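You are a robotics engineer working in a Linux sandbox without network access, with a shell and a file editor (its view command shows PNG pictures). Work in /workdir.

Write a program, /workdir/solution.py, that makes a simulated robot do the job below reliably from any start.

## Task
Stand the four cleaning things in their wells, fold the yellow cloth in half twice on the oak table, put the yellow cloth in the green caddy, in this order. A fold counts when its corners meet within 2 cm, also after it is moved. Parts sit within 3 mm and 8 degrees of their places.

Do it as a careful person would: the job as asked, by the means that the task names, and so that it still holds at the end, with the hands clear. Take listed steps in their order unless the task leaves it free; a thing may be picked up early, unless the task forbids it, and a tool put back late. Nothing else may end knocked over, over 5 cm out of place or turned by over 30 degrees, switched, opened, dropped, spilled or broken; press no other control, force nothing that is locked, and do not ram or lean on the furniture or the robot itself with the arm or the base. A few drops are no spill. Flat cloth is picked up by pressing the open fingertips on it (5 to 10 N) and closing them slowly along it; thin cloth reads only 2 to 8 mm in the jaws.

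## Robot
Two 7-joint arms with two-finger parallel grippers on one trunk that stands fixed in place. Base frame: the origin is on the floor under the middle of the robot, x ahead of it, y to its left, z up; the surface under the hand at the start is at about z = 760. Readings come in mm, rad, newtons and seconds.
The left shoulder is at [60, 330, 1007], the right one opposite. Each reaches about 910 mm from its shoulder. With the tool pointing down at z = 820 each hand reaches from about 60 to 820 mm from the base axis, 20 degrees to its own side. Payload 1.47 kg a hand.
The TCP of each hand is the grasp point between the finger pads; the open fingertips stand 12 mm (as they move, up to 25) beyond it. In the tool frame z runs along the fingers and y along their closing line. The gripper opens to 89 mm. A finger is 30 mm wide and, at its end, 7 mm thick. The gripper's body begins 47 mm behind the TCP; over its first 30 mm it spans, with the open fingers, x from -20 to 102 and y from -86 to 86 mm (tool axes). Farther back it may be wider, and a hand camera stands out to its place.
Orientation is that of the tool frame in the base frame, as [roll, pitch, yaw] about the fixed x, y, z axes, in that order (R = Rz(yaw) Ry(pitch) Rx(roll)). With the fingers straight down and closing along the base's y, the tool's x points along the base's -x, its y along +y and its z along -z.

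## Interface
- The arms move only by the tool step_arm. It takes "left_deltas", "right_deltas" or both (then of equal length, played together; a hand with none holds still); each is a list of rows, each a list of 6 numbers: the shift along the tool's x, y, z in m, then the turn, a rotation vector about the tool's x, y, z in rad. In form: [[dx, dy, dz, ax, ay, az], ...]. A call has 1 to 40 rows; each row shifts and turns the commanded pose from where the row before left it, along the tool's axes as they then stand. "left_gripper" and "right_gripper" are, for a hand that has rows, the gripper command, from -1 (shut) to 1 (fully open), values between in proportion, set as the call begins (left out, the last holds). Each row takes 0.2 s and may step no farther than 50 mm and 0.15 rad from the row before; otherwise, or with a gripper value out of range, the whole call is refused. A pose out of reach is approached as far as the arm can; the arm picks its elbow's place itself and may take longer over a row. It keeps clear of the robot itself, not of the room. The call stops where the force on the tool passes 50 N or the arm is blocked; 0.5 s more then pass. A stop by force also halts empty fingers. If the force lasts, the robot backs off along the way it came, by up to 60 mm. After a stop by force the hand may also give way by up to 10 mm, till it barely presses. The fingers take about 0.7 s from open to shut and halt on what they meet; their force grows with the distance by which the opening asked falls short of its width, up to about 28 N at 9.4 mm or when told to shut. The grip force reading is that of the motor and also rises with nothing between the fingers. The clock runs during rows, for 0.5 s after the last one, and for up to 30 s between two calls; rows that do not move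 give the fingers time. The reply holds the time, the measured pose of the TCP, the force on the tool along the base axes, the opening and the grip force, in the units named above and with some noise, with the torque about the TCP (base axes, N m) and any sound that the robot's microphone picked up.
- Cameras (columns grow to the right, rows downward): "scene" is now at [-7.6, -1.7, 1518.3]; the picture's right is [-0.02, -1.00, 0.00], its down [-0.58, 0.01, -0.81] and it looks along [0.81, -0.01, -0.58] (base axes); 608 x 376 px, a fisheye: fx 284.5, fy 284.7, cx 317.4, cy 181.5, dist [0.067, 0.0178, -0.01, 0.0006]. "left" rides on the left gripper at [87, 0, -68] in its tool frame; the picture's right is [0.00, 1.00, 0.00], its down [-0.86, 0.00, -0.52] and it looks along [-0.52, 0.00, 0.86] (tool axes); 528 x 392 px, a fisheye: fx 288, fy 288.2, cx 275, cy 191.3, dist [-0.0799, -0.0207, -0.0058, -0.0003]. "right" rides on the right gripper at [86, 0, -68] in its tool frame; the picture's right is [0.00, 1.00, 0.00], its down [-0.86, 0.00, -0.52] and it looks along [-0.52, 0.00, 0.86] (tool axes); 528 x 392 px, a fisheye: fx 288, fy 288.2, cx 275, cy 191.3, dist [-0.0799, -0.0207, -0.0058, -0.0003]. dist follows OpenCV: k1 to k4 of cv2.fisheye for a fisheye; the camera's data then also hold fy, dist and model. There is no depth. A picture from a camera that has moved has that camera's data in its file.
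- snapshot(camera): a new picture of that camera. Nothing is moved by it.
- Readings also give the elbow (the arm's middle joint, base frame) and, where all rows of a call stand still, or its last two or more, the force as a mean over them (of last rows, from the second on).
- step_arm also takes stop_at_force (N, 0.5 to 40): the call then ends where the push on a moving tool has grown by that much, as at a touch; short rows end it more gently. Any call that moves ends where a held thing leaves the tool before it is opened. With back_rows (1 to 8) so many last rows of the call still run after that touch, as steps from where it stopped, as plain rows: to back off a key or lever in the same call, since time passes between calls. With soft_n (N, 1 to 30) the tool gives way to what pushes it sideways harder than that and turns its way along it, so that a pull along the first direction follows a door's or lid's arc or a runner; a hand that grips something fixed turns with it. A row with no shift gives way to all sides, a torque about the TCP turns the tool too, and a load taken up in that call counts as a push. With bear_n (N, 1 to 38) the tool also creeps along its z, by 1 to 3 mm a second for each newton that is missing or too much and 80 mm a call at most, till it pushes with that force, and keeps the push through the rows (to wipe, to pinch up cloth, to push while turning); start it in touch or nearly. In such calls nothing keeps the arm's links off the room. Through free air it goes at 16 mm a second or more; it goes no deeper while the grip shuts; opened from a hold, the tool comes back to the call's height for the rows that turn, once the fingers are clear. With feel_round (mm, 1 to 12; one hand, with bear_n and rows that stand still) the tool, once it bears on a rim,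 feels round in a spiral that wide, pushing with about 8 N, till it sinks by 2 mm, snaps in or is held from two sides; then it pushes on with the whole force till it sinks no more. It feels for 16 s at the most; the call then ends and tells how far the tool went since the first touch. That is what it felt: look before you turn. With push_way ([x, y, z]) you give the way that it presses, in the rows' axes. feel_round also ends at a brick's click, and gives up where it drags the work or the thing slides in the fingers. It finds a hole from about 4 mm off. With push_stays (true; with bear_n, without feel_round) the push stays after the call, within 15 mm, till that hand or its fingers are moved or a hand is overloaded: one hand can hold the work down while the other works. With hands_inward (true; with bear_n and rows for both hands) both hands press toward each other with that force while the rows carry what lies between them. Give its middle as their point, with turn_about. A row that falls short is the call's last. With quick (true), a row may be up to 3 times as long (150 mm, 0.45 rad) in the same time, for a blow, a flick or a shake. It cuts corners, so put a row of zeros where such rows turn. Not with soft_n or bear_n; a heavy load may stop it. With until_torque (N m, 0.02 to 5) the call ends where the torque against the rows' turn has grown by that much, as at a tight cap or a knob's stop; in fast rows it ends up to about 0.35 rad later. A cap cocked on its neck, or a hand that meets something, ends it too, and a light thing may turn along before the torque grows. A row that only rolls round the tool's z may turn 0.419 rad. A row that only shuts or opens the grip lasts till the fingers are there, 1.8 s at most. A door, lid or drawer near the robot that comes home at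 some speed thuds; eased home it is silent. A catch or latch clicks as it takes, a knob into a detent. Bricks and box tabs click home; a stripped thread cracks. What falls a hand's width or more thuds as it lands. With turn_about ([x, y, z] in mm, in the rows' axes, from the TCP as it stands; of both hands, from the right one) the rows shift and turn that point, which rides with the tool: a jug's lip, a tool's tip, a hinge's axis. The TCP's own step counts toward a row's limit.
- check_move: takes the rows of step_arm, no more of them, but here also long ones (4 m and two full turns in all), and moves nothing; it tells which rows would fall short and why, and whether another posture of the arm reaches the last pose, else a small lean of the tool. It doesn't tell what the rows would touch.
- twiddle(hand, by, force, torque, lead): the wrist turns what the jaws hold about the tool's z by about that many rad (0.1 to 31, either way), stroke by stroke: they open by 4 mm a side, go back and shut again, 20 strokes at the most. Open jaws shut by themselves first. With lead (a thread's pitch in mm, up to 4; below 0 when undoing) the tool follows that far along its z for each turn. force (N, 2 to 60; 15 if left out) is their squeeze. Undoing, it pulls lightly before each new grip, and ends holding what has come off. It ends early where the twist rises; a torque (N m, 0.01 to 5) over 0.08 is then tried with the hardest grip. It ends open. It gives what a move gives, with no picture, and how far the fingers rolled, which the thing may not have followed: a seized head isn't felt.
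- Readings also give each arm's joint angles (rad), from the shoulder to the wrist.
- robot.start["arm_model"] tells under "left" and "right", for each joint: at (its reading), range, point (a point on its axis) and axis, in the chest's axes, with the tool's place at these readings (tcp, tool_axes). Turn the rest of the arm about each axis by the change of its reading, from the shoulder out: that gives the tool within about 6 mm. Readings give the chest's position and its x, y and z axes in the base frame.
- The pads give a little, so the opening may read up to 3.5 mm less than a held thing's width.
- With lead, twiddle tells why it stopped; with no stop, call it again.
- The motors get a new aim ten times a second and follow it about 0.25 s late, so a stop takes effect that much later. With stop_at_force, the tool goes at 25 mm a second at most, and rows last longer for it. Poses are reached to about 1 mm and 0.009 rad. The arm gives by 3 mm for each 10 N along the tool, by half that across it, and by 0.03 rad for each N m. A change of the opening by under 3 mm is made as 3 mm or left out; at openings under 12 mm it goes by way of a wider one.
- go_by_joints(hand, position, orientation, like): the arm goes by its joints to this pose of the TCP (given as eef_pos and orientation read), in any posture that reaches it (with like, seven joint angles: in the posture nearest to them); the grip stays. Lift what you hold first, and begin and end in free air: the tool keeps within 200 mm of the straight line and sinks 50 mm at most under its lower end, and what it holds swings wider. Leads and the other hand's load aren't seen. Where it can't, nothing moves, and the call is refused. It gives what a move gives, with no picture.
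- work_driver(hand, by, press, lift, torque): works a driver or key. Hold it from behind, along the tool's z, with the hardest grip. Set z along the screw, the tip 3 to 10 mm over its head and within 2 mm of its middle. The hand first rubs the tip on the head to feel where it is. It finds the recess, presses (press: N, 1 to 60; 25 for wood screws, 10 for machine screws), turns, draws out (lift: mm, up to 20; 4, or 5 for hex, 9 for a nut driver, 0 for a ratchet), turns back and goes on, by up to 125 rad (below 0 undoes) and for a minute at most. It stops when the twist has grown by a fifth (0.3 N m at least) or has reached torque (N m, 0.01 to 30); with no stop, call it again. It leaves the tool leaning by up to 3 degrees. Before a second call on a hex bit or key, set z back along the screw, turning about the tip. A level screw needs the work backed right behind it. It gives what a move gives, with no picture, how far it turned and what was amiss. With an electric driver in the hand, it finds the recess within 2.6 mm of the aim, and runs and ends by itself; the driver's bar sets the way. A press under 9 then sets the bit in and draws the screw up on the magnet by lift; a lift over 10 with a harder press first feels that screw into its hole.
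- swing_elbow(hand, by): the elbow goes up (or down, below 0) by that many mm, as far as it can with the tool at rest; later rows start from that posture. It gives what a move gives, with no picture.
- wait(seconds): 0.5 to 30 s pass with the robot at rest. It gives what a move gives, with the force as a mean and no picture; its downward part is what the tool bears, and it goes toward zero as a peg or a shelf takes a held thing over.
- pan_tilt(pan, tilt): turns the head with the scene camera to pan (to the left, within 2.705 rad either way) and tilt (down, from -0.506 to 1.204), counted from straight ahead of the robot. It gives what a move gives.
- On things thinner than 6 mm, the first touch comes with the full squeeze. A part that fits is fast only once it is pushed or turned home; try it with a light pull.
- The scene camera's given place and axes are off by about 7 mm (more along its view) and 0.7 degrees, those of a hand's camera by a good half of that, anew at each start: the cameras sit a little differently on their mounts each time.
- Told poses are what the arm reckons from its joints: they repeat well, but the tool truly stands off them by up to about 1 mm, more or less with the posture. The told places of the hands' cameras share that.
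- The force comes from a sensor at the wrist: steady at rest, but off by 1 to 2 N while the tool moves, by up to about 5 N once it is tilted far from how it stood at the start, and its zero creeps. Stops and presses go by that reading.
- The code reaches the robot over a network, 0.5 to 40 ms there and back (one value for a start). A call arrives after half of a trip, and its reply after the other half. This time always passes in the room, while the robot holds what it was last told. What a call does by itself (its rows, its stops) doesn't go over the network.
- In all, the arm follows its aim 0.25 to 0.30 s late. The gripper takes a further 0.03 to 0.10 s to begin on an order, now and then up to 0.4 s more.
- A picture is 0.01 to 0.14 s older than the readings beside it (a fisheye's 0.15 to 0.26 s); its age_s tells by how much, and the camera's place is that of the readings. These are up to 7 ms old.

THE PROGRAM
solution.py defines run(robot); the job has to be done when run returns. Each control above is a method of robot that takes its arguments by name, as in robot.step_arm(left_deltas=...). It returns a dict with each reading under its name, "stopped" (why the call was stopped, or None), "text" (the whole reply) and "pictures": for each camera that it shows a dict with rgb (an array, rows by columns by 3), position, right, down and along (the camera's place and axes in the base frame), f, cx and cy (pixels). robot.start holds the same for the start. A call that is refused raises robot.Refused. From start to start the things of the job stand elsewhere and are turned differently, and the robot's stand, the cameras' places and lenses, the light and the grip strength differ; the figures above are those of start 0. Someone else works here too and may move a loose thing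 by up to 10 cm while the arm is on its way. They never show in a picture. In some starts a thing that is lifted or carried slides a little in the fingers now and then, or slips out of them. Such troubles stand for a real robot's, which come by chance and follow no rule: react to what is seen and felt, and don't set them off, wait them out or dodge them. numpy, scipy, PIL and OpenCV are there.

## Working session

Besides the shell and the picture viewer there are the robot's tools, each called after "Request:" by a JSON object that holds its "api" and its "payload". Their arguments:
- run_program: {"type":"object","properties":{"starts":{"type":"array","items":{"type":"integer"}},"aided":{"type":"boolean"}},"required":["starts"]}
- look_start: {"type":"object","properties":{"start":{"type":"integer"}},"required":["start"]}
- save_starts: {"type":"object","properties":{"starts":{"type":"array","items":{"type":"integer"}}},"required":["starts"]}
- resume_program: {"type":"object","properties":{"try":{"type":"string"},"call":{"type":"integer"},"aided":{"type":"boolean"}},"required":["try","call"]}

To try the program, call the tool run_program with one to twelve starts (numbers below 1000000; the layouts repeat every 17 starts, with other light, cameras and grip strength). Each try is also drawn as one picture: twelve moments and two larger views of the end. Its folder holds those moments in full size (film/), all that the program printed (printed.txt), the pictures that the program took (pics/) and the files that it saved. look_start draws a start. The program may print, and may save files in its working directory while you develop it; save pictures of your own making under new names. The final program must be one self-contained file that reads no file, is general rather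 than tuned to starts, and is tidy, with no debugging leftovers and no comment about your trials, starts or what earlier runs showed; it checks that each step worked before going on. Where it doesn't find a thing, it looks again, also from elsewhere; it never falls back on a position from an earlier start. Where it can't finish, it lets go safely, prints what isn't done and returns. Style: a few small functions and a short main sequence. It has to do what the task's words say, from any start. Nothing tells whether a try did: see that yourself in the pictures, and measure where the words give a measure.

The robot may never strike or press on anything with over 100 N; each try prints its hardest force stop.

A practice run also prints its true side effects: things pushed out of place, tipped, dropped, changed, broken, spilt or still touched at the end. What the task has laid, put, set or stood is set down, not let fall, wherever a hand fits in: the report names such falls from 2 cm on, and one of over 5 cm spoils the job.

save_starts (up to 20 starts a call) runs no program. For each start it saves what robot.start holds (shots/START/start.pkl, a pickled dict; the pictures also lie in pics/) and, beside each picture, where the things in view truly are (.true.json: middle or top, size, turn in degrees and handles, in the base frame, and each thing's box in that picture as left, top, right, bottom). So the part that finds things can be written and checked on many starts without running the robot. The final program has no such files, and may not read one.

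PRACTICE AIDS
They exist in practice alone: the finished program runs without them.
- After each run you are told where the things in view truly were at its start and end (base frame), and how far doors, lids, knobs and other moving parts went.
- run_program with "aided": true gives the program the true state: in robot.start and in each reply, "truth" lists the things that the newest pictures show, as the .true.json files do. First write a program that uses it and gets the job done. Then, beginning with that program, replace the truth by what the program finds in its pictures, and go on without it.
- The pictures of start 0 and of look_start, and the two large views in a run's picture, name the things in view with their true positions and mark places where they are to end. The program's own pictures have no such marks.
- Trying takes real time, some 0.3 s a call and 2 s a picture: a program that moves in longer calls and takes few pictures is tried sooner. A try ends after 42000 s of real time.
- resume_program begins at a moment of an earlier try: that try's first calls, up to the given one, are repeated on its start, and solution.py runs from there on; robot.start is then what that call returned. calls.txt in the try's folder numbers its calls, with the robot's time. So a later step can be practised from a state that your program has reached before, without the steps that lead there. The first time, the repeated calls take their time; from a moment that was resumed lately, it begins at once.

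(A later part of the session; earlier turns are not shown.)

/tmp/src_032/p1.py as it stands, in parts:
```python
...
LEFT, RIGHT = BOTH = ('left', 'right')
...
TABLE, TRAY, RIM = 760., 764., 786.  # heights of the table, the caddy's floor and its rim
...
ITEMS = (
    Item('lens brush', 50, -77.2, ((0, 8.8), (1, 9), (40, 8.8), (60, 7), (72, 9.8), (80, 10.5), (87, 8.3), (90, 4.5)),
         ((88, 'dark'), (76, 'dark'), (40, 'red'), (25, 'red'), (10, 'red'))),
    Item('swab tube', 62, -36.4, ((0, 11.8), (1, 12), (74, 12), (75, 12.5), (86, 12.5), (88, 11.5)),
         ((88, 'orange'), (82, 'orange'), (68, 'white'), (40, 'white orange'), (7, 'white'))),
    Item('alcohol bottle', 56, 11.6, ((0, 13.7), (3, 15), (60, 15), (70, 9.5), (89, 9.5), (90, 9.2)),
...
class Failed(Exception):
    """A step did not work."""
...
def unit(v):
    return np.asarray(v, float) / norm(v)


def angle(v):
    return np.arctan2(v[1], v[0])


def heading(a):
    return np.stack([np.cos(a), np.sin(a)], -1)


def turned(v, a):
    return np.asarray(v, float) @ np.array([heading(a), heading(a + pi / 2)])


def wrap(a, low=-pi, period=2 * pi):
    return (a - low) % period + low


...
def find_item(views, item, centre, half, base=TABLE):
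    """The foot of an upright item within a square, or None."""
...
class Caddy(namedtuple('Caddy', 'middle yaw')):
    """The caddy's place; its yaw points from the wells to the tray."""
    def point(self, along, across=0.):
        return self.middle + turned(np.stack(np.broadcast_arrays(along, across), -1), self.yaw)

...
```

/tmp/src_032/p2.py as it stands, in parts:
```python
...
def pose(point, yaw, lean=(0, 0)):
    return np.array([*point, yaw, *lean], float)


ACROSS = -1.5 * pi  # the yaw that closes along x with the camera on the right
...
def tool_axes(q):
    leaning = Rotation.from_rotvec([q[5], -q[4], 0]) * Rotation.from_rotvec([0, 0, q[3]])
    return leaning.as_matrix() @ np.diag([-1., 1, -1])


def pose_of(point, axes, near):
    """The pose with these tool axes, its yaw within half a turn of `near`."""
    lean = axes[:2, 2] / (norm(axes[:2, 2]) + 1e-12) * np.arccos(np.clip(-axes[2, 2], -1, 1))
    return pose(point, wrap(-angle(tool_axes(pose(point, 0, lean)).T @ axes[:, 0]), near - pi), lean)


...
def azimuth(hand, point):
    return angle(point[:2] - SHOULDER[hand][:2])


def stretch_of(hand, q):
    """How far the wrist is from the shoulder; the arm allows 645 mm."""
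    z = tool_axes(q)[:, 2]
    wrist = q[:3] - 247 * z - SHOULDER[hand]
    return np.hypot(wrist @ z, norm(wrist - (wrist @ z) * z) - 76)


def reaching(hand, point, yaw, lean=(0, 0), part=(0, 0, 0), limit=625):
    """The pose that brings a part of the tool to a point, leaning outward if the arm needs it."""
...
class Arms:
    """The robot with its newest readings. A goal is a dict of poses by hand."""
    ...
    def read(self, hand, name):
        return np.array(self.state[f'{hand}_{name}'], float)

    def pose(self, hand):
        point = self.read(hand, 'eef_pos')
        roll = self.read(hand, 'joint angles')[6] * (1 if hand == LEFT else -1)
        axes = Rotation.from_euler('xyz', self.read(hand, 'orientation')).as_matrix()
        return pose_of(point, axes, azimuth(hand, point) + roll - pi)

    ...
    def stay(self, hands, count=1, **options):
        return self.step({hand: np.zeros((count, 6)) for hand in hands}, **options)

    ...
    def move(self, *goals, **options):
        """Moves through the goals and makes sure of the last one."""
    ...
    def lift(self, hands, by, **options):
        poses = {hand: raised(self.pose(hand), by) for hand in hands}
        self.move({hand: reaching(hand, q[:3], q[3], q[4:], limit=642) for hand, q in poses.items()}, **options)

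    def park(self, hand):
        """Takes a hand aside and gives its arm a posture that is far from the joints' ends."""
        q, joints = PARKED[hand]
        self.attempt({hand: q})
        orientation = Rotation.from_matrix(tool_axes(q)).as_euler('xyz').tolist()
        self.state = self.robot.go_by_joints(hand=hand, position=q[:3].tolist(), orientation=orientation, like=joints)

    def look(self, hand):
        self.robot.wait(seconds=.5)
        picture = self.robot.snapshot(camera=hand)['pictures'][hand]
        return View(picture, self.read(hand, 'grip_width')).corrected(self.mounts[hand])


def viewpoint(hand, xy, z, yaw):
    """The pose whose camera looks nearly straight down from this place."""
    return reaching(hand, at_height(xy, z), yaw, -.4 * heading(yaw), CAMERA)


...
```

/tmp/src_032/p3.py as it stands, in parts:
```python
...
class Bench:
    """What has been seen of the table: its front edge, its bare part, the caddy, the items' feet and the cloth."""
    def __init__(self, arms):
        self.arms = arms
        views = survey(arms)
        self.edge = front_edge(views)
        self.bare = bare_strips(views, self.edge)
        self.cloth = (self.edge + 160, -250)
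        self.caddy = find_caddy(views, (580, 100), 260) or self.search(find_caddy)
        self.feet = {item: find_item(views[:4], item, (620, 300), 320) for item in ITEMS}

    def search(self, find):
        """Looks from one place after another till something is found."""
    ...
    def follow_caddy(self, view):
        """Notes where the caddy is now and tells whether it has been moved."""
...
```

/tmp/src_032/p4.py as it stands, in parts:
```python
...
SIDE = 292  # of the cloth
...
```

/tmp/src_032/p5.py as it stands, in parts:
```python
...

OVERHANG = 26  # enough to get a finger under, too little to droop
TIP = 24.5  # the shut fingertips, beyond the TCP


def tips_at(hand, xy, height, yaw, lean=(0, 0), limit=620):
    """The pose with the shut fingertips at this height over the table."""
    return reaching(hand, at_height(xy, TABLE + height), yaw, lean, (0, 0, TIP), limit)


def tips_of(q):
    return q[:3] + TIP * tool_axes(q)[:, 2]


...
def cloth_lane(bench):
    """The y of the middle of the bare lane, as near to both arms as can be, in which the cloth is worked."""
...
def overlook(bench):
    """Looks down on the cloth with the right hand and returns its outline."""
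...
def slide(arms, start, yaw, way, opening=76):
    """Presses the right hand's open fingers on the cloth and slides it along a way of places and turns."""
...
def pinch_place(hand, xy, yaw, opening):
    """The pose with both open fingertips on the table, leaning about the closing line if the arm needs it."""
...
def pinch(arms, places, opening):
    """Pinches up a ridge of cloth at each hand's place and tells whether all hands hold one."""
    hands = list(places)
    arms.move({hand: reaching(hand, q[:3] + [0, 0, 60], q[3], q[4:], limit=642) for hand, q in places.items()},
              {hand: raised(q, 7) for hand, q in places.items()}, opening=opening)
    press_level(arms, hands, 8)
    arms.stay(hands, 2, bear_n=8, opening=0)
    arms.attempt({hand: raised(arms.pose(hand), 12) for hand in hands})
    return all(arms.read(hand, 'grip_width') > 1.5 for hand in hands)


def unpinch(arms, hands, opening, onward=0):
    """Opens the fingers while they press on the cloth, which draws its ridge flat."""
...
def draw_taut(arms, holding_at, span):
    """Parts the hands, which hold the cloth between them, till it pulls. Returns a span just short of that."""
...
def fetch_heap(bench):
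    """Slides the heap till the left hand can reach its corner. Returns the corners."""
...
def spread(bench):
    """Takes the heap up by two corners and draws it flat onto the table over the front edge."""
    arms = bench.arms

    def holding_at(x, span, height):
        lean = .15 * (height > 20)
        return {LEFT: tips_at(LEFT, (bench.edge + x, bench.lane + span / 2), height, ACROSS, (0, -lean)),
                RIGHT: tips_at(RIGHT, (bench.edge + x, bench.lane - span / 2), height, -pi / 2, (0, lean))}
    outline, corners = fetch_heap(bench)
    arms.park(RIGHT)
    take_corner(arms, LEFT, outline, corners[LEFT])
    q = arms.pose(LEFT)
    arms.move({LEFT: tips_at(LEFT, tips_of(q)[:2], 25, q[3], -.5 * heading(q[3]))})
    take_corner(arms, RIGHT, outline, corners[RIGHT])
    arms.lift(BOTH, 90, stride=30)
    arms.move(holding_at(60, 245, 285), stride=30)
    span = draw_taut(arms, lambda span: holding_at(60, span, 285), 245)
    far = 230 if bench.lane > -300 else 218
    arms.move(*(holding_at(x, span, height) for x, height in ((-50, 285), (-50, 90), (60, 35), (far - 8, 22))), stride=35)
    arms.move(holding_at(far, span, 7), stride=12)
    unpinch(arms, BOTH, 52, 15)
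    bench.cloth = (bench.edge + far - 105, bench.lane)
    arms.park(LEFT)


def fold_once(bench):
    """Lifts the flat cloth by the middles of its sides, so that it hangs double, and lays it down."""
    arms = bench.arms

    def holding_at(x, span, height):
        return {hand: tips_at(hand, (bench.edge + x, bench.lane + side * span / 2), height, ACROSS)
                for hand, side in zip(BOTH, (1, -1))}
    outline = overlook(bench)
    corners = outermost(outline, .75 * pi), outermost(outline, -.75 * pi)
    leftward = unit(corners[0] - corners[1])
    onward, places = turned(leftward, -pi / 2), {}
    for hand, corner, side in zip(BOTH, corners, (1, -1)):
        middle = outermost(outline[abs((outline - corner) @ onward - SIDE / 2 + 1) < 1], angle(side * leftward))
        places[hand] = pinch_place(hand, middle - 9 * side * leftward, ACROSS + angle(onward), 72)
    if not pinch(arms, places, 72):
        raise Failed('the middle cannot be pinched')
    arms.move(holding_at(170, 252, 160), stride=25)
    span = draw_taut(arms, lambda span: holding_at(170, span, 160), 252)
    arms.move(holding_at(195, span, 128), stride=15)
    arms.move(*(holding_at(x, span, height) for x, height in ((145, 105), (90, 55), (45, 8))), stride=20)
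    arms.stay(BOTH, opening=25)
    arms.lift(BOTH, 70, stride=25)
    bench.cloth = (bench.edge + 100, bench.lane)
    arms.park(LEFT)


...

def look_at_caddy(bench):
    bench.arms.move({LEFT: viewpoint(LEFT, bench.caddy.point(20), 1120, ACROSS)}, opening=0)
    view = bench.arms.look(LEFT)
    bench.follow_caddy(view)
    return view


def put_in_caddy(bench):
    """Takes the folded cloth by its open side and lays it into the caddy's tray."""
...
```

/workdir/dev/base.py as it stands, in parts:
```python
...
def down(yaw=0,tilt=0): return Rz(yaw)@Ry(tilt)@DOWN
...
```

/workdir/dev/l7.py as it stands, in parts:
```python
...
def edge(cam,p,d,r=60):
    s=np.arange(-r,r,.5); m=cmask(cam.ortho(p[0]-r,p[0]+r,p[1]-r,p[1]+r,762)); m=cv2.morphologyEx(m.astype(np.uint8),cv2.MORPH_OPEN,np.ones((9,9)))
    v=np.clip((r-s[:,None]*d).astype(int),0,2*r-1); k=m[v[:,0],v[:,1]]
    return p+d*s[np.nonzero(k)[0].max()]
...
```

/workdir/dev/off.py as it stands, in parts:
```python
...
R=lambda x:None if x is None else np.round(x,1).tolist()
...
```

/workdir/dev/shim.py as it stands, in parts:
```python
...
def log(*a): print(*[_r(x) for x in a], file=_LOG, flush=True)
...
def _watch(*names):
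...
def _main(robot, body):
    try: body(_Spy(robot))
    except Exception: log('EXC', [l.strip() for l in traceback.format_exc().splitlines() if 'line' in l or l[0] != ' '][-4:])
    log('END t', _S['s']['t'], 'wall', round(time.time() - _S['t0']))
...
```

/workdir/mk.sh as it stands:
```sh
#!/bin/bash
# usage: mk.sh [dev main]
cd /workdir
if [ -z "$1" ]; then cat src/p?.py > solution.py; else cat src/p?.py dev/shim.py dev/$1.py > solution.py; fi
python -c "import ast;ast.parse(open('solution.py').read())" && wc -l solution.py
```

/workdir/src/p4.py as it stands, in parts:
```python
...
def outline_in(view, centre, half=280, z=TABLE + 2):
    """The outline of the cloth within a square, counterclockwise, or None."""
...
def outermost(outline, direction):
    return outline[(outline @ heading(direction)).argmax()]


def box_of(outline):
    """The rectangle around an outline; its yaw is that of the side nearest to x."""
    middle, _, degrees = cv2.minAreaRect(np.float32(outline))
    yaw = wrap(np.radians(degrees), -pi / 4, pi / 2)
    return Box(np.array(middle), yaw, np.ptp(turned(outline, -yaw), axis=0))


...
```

```bash
cd /workdir && python - <<'E'
s=open('src/p5.py').read()
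s=s.replace('''OVERHANG = 26  # enough to get a finger under, too little to droop
TIP = 24.5  # the shut fingertips, beyond the TCP
''','''TIP = 24.5  # the shut fingertips, beyond the TCP
LEG = 116.5  # the cloth that is left on either side of a pinch at its middle
''')
s=s.replace("return all(arms.read(hand, 'grip_width') > 1.5 for hand in hands)","return all(1.5 < arms.read(hand, 'grip_width') < 7 for hand in hands)")
s=s.replace('''    far = 230 if bench.lane > -300 else 218
    arms.move(*(holding_at(x, span, height) for x, height in ((-50, 285), (-50, 90), (60, 35), (far - 8, 22))), stride=35)
    arms.move(holding_at(far, span, 7), stride=12)
    unpinch(arms, BOTH, 52, 15)
    bench.cloth = (bench.edge + far - 105, bench.lane)
''','''    arms.move(*(holding_at(x, span, height) for x, height in ((-50, 285), (-50, 90), (60, 35), (222, 22))), stride=35)
    arms.move(holding_at(230, span, 7), stride=12)
    unpinch(arms, BOTH, 52, 15)
    bench.cloth = (bench.edge + 125, bench.lane)
''')
s=s.replace('''    outline, corners = fetch_heap(bench)
    arms.park(RIGHT)
''','''    bench.lane = cloth_lane(bench)
    outline, corners = fetch_heap(bench)
    arms.park(RIGHT)
''')
s=s[:s.index('def fold_once')]+'''def pinch_middles(bench):
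    """Pinches both sides of the flat cloth and tells whether each pinch is at the middle of its side."""
    def leg(hand, side):
        tips = tips_of(arms.pose(hand))[:2]
        near = outline_in(arms.look(hand), tips - LEG * onward, 70)
        return 0 if near is None else (tips - outermost(near, side * .75 * pi)) @ onward
    arms, outline = bench.arms, overlook(bench)
    corners = outermost(outline, .75 * pi), outermost(outline, -.75 * pi)
    leftward = unit(corners[0] - corners[1])
    onward, places = turned(leftward, -pi / 2), {}
    if abs(norm(corners[0] - corners[1]) - SIDE) > 30:
        raise Failed('the cloth does not lie flat')
    for hand, corner, side in zip(BOTH, corners, (1, -1)):
        middle = outermost(outline[abs((outline - corner) @ onward - SIDE / 2 + 1) < 1], angle(side * leftward))
        places[hand] = pinch_place(hand, middle - 9 * side * leftward, ACROSS + angle(onward), 72)
    return pinch(arms, places, 72) and abs(leg(LEFT, 1) - LEG) < 7.5 and abs(leg(RIGHT, -1) - LEG) < 7.5


def fold_once(bench):
    """Lifts the flat cloth by the middles of its sides, so that it hangs double, and lays it down."""
    arms = bench.arms

    def holding_at(x, span, height):
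        return {hand: tips_at(hand, (bench.edge + x, bench.lane + side * span / 2), height, ACROSS)
                for hand, side in zip(BOTH, (1, -1))}
    for _ in range(5):
        if pinch_middles(bench):
            break
        unpinch(arms, BOTH, 76, np.clip(bench.edge + 142 - arms.pose(RIGHT)[0], -10, 25))
        arms.park(LEFT)
    else:
        raise Failed('its middle cannot be pinched')
    arms.move(holding_at(170, 252, 160), stride=25)
    span = draw_taut(arms, lambda span: holding_at(170, span, 160), 252)
    arms.move(holding_at(195, span, 128), stride=15)
    arms.move(*(holding_at(x, span, height) for x, height in ((145, 105), (90, 55), (45, 8))), stride=20)
    arms.stay(BOTH, opening=25)
    arms.lift(BOTH, 70, stride=25)
    bench.cloth = (bench.edge + 100, bench.lane)
    arms.park(LEFT)


def turn_to_edge(bench, overhang):
    """Gives the folded cloth a quarter turn and slides its near end over the table's edge."""
    box = box_of(overlook(bench))
    length, turn = box.size[1] - 8, pi / 2 - box.yaw
    clear = np.array([bench.edge + length / 2 - 3, min(box.middle[1], bench.lane + SIDE / 2 - .56 * length - 5)])
    bench.cloth = np.array([bench.edge + length / 2 - overhang, bench.lane + 65])
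    slide(bench.arms, box.middle, box.yaw - pi,
          [((box.middle + 2 * clear) / 3, .2 * turn), (clear, .45 * turn), (clear, turn), (bench.cloth, turn)])


def square_up(bench, overhang):
    """Slides the folded cloth till it overhangs the table squarely. Returns its near left corner."""
    for attempt in range(6):
        outline = overlook(bench)
        box, corner = box_of(outline), outermost(outline, .75 * pi)
        excess = bench.edge - overhang - outline[abs(outline[:, 1] - corner[1] + 28) < 20, 0].min()
        if abs(excess) < 4 + attempt / 2 and abs(box.yaw) < .06 + .02 * attempt:
            return corner
        slide(bench.arms, box.middle, box.yaw - pi / 2, [(box.middle + [excess + np.clip(excess, -4, 4), 0], -1.1 * box.yaw)])
    raise Failed('it cannot be brought to the edge')


def pitched(x, y, height, pitch):
    """The left hand pitched down from level, its closing line in the x-z plane, swung to the right where y is small."""
    swing = np.clip((y + 140) / 400, -.35, 0)
    axes = Rotation.from_rotvec([0, pitch, 0]).as_matrix() @ tool_axes(pose((0, 0, 0), ACROSS + swing, pi / 2 * heading(swing)))
    return {LEFT: pose_of([x + 15 * swing, y, TABLE + height] - TIP * axes[:, 2], axes, ACROSS)}


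def scoop(bench, overhang, inset, thickness):
    """Grips the overhanging end of the folded cloth by its faces, with all of its layers.

    The overhang has to let a finger under without drooping. Returns the grip's x and y and its depth.
    """
    arms, x = bench.arms, bench.edge + 4.5
    for less in (0, 3, -2):
        corner = square_up(bench, overhang - less)
        y = corner[1] - inset
        way_in = [{LEFT: reaching(LEFT, (x - 25, y + 60, 960), ACROSS)}, pitched(x - 50, y, 120, .45),
                  pitched(x - 50, y, -2.5, .35), pitched(x, y, -2.5, .35)]
        arms.park(RIGHT)
        arms.move(way_in[0], opening=50)
        arms.move(*way_in[1:], stride=30)
        arms.move(pitched(x, y, 21.5, .35), stride=12)
        arms.stay([LEFT], opening=0)
        if arms.read(LEFT, 'grip_width') > thickness:
            return x, y, x - corner[0] + 2
        arms.stay([LEFT], opening=50)
        arms.move(*way_in[::-1], stride=20)
        arms.park(LEFT)
        slide(arms, bench.cloth, -pi / 2, [(bench.cloth + [30, 0], 0)])
    raise Failed('its layers cannot be gripped')


def fold_again(bench):
    """Carries the near end of the folded strip over onto its far end."""
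    arms = bench.arms
    turn_to_edge(bench, 26)
    x, y, depth = scoop(bench, 25, 52, 2.55)

    def stretch(back):
        return stretch_of(LEFT, pitched(x + SIDE - back - 28 - 2 * depth, y, 20, 1.5)[LEFT])
    back = next((back for back in range(0, 70, 5) if stretch(back) < 625), 70)
    way = [(-back / 2, 35, .55), (-back - 15, 55, .7)] if back else []
    way += [(-back - 20 * (back > 0), 85, 1), (10 - back, 120, 1.3), (60 - back, 125, 1.5)]
    arms.move(*(pitched(x + on, y, height, pitch) for on, height, pitch in way), stride=20)
    far = outermost(outline_in(arms.look(LEFT), (x + 120, y)), .25 * pi)
    x, y = far - [depth + 5, 46]
    arms.move(*(pitched(x - short, y, height, 1.5) for short, height in ((55, 100), (15, 55), (0, 20))), stride=15)
    arms.stay([LEFT], opening=36)
    arms.move(pitched(x + 8, y, 65, 1.4), stride=12)
    bench.cloth = far - SIDE / 4
    arms.park(LEFT)


INSET = 38
LAY = ((-85, 150, 0), (-35, 112, .1), (20, 55, .3), (50, 10, .45))
OFF = ((62, 28, .5), (66, 90, .4), (50, 150, .3))


def lay_in_tray(bench):
    """Lowers the hanging cloth into the tray, far side first, with the hand's camera turned from the wells."""
    def laying(on, height, lean=0):
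        tray = bench.caddy.point(29)
        yaw = wrap(bench.caddy.yaw + pi, azimuth(LEFT, tray) - 2 * pi)
        way = heading(yaw + pi / 2)
        return {LEFT: tips_at(LEFT, tray + on * way + (SIDE / 4 - INSET) * heading(yaw), TRAY - TABLE + height, yaw, -lean * way, 640)}
    arms = bench.arms
    arms.move({LEFT: tips_at(LEFT, arms.pose(LEFT)[:2] + [0, 40], 270, ACROSS)}, laying(-40, 270), stride=30)
    bench.follow_caddy(arms.look(LEFT))
    arms.move(laying(LAY[0][0], 270), laying(*LAY[0]), stride=25)
    arms.move(*(laying(*point) for point in LAY[1:]), stride=18)
    arms.stay([LEFT], opening=22)
    arms.move(*(laying(*point) for point in OFF), stride=15)


def put_in_caddy(bench):
    """Takes the folded cloth by its open side, next to its corners, and lays it into the caddy."""
    look_at_caddy(bench)
    bench.arms.park(LEFT)
    turn_to_edge(bench, 22)
    x, y, _ = scoop(bench, 22, INSET, 4.15)
    bench.arms.move(*(pitched(x + on, y, height, pitch)
                      for on, height, pitch in ((5, 60, .7), (35, 130, 1.2), (55, 200, 1.4))), stride=25)
    lay_in_tray(bench)
'''
open('src/p5.py','w').write(s)
s=open('src/p3.py').read()
s=s.replace('''        self.feet = {item: find_item(views[:4], item, (620, 300), 320) for item in ITEMS}
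''','''        self.feet = {item: find_item(views[:4], item, (620, 300), 320) for item in ITEMS}
        self.lane = None
''')
s+='''

def look_at_caddy(bench):
    bench.arms.move({LEFT: viewpoint(LEFT, bench.caddy.point(20), 1120, ACROSS)}, opening=0)
    view = bench.arms.look(LEFT)
    bench.follow_caddy(view)
    return view
'''
open('src/p3.py','w').write(s)
E
grep -n "swing\|15 \* swing" /tmp/src_032/p5.py | head -20
```

```text
219:def pitched(tips, pitch, swing):
221:    level = tool_axes(pose((0, 0, 0), ACROSS + swing, pi / 2 * heading(swing)))
227:    """Grips the overhanging end of the cloth by its faces. Returns the fingertips' x and the hand's swing."""
228:    arms, swing = bench.arms, np.clip((y + 140) / 400, -.35, 0)
229:    x = bench.edge + 4.5 + 15 * swing
232:    arms.move(*(pitched((x - back, y, height), pitch, swing)
234:    arms.move(pitched((x, y, 21.5), .35, swing), stride=12)
236:    return x, swing
244:    x, swing = scoop(bench, y)
248:        return stretch_of(LEFT, pitched((corner[0] + SIDE - back - 30 - depth, y, 20), 1.5, swing)[LEFT])
252:    arms.move(*(pitched((x + on, y, height), pitch, swing) for on, height, pitch in way), stride=20)
255:    arms.move(*(pitched((goal[0] - short, goal[1], height), 1.5, swing)
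258:    arms.move(pitched((goal[0] + 8, goal[1], 65), 1.4, swing), stride=12)
277:    x, swing = scoop(bench, y)
278:    arms.move(*(pitched((x + on, y, height), pitch, swing)
```

```bash
cd /workdir && python - <<'E'
s=open('src/p5.py').read()
a=s.index('def pitched'); b=s.index('def scoop')
s=s[:a]+'''def swing_of(bench):
    """How far the left hand has to point to the right to reach the cloth at the table's edge."""
    return np.clip((bench.lane + 225) / 400, -.35, 0)


def pitched(bench, x, y, height, pitch):
    """The left hand by its fingertips, pitched down from level, with its closing line in the x-z plane."""
    level = tool_axes(pose((0, 0, 0), ACROSS + swing_of(bench), pi / 2 * heading(swing_of(bench))))
    axes = Rotation.from_rotvec([0, pitch, 0]).as_matrix() @ level
    return {LEFT: pose_of([x, y, TABLE + height] - TIP * axes[:, 2], axes, ACROSS)}


'''+s[b:]
h,t=s[:s.index('def scoop')],s[s.index('def scoop'):]
t=t.replace('pitched(','pitched(bench, ').replace('bench.edge + 4.5','bench.edge + 4.5 + 15 * swing_of(bench)').replace('depth + 5, 46','depth + 4, 46')
open('src/p5.py','w').write(h+t)
E
cat > dev/m3.py <<'E'
exec_m2=None
_CLOTH=('overlook','fetch_heap','take_corner','pinch','spread','fold_once','square_up','scoop','fold_again','put_in_caddy','draw_taut','slide','pinch_middles')
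_watch('fit_mount','fetch_heap','pinch','pinch_middles','spread','fold_once','square_up','scoop','fold_again','put_in_caddy','draw_taut','slide','cloth_lane')
_r0=_r
def _r(x):
    if isinstance(x,np.ndarray) and x.size>12: return '.'
    return _r0(x)
_tr=_truth
def _truth(n,a):
    t=_tr(n,a) if n in _CLOTH and n!='put_in_caddy' else _tr('overlook',a) if n=='put_in_caddy' else []
    return t+(['w',_S['s']['left_grip_width'],_S['s']['right_grip_width']] if n in('pinch','scoop','draw_taut') else [])
def _rel(yaw=0):
    o=np.array(_T['yellow cloth']['own_corners']); d=turned(o[:,:2]-o[:,:2].mean(0),-yaw)
    return [d[[1,2,3,0]].T.round().astype(int).tolist(),'max',round(float(norm(o[:,None]-o,axis=2).max()))]
VAR={'A':(55,((-85,150,0),(-35,112,.1),(20,55,.3),(50,10,.45)),((62,28,.5),(66,90,.4),(50,150,.3))),
     'B':(36,((-85,150,0),(-35,112,.1),(20,55,.3),(50,10,.45)),((62,28,.5),(66,90,.4),(50,150,.3))),
     'C':(36,((-25,150,.8),(0,100,.8),(28,50,.7),(50,10,.45)),((66,24,.5),(85,50,.5),(85,110,.4)))}
def _body(robot):
    global INSET,LAY,OFF
    arms=Arms(robot); bench=Bench(arms); log('edge',bench.edge)
    arms.park(LEFT); arms.park(RIGHT); spread(bench); fold_once(bench); fold_again(bench)
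    k=int(abs(arms.mounts[LEFT][0])*100)%2; real=bench.caddy
    turn_to_edge(bench,22)
    for rep,v in enumerate(('BCC','CBB')[k]):
        INSET,LAY,OFF=VAR[v]
        if rep:
            box=box_of(overlook(bench)); bench.cloth=np.array([bench.edge+(box.size[0]-8)/2-22,bench.lane+65]); slide(arms,box.middle,box.yaw-pi/2,[(bench.cloth,-box.yaw)])
        log('BEFORE',v,*_rel())
        x,y,_=scoop(bench,22,INSET,4.15)
        arms.move(*(pitched(bench,x+on,y,height,pitch) for on,height,pitch in ((5,60,.7),(35,130,1.2),(55,200,1.4))),stride=25)
        if rep<2:
            bench.caddy=Caddy(np.array([bench.edge+105,bench.lane+65+29]),-pi/2); bench.follow_caddy=lambda v:None
            LAY=tuple((a,b-4,c) for a,b,c in LAY); OFF=tuple((a,b-4,c) for a,b,c in OFF)
        else:
            del bench.follow_caddy; bench.caddy=real
        st=arms.stay
        def stay(*a,**k):
            log('  held',*_rel(bench.caddy.yaw+pi/2)); arms.look(LEFT); return st(*a,**k)
        arms.stay=stay
        lay_in_tray(bench); arms.stay=st
        log('AFTER',v,*_rel(bench.caddy.yaw+pi/2),'z',[int(c[2]) for c in _T['yellow cloth']['own_corners']])
        if rep<2: bench.cloth=(bench.edge+105,bench.lane+65); arms.park(LEFT)
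    look_at_caddy(bench); log('FINAL',*_tr('overlook',[]),_tr('caddy',[]))
def run(robot): _main(robot,_body)
E
./mk.sh m3; python - <<'E'
exec(open('/workdir/dev/off.py').read())
for s,(m,y) in {1:((561,137),74),11:((575,162),114),5:((532,247),-172),14:((554,6),180),12:((568,-21),-81),8:((640,100),-86),4:((454,161),-90)}.items():
    c=Caddy(np.array(m,float),np.radians(y)); tray=c.point(29); yaw=wrap(c.yaw+pi,azimuth(LEFT,tray)-2*pi); way=heading(yaw+pi/2)
    print(s,round(np.degrees(yaw-azimuth(LEFT,tray))),[R(tips_at(LEFT,tray+on*way+36*heading(yaw),4+h,yaw,-l*way,640)[4:]@-way*10) for on,h,l in ((-40,270,0),(-25,150,.8),(0,100,.8),(28,50,.7),(50,10,.45),(66,24,.5),(85,50,.5),(85,110,.4))])
E
```

```text
1066 solution.py
1 -88 [0.0, 6.4, 6.0, 5.2, 4.5, 3.8, 3.0, 2.6]
11 -50 [0.0, 8.0, 7.7, 6.7, 4.5, 5.0, 4.5, 3.8]
5 -341 [0.0, 8.0, 8.0, 7.0, 4.5, 5.0, 5.0, 4.0]
14 -325 [0.0, 8.0, 8.0, 7.0, 4.5, 5.0, 5.0, 4.0]
12 -224 [0.2, 8.0, 8.0, 7.0, 4.5, 5.0, 5.0, 4.0]
8 -242 [0.5, 8.0, 8.0, 7.0, 4.5, 5.0, 5.0, 4.0]
4 -243 [0.0, 8.0, 8.0, 7.0, 4.5, 5.0, 5.0, 4.0]
```

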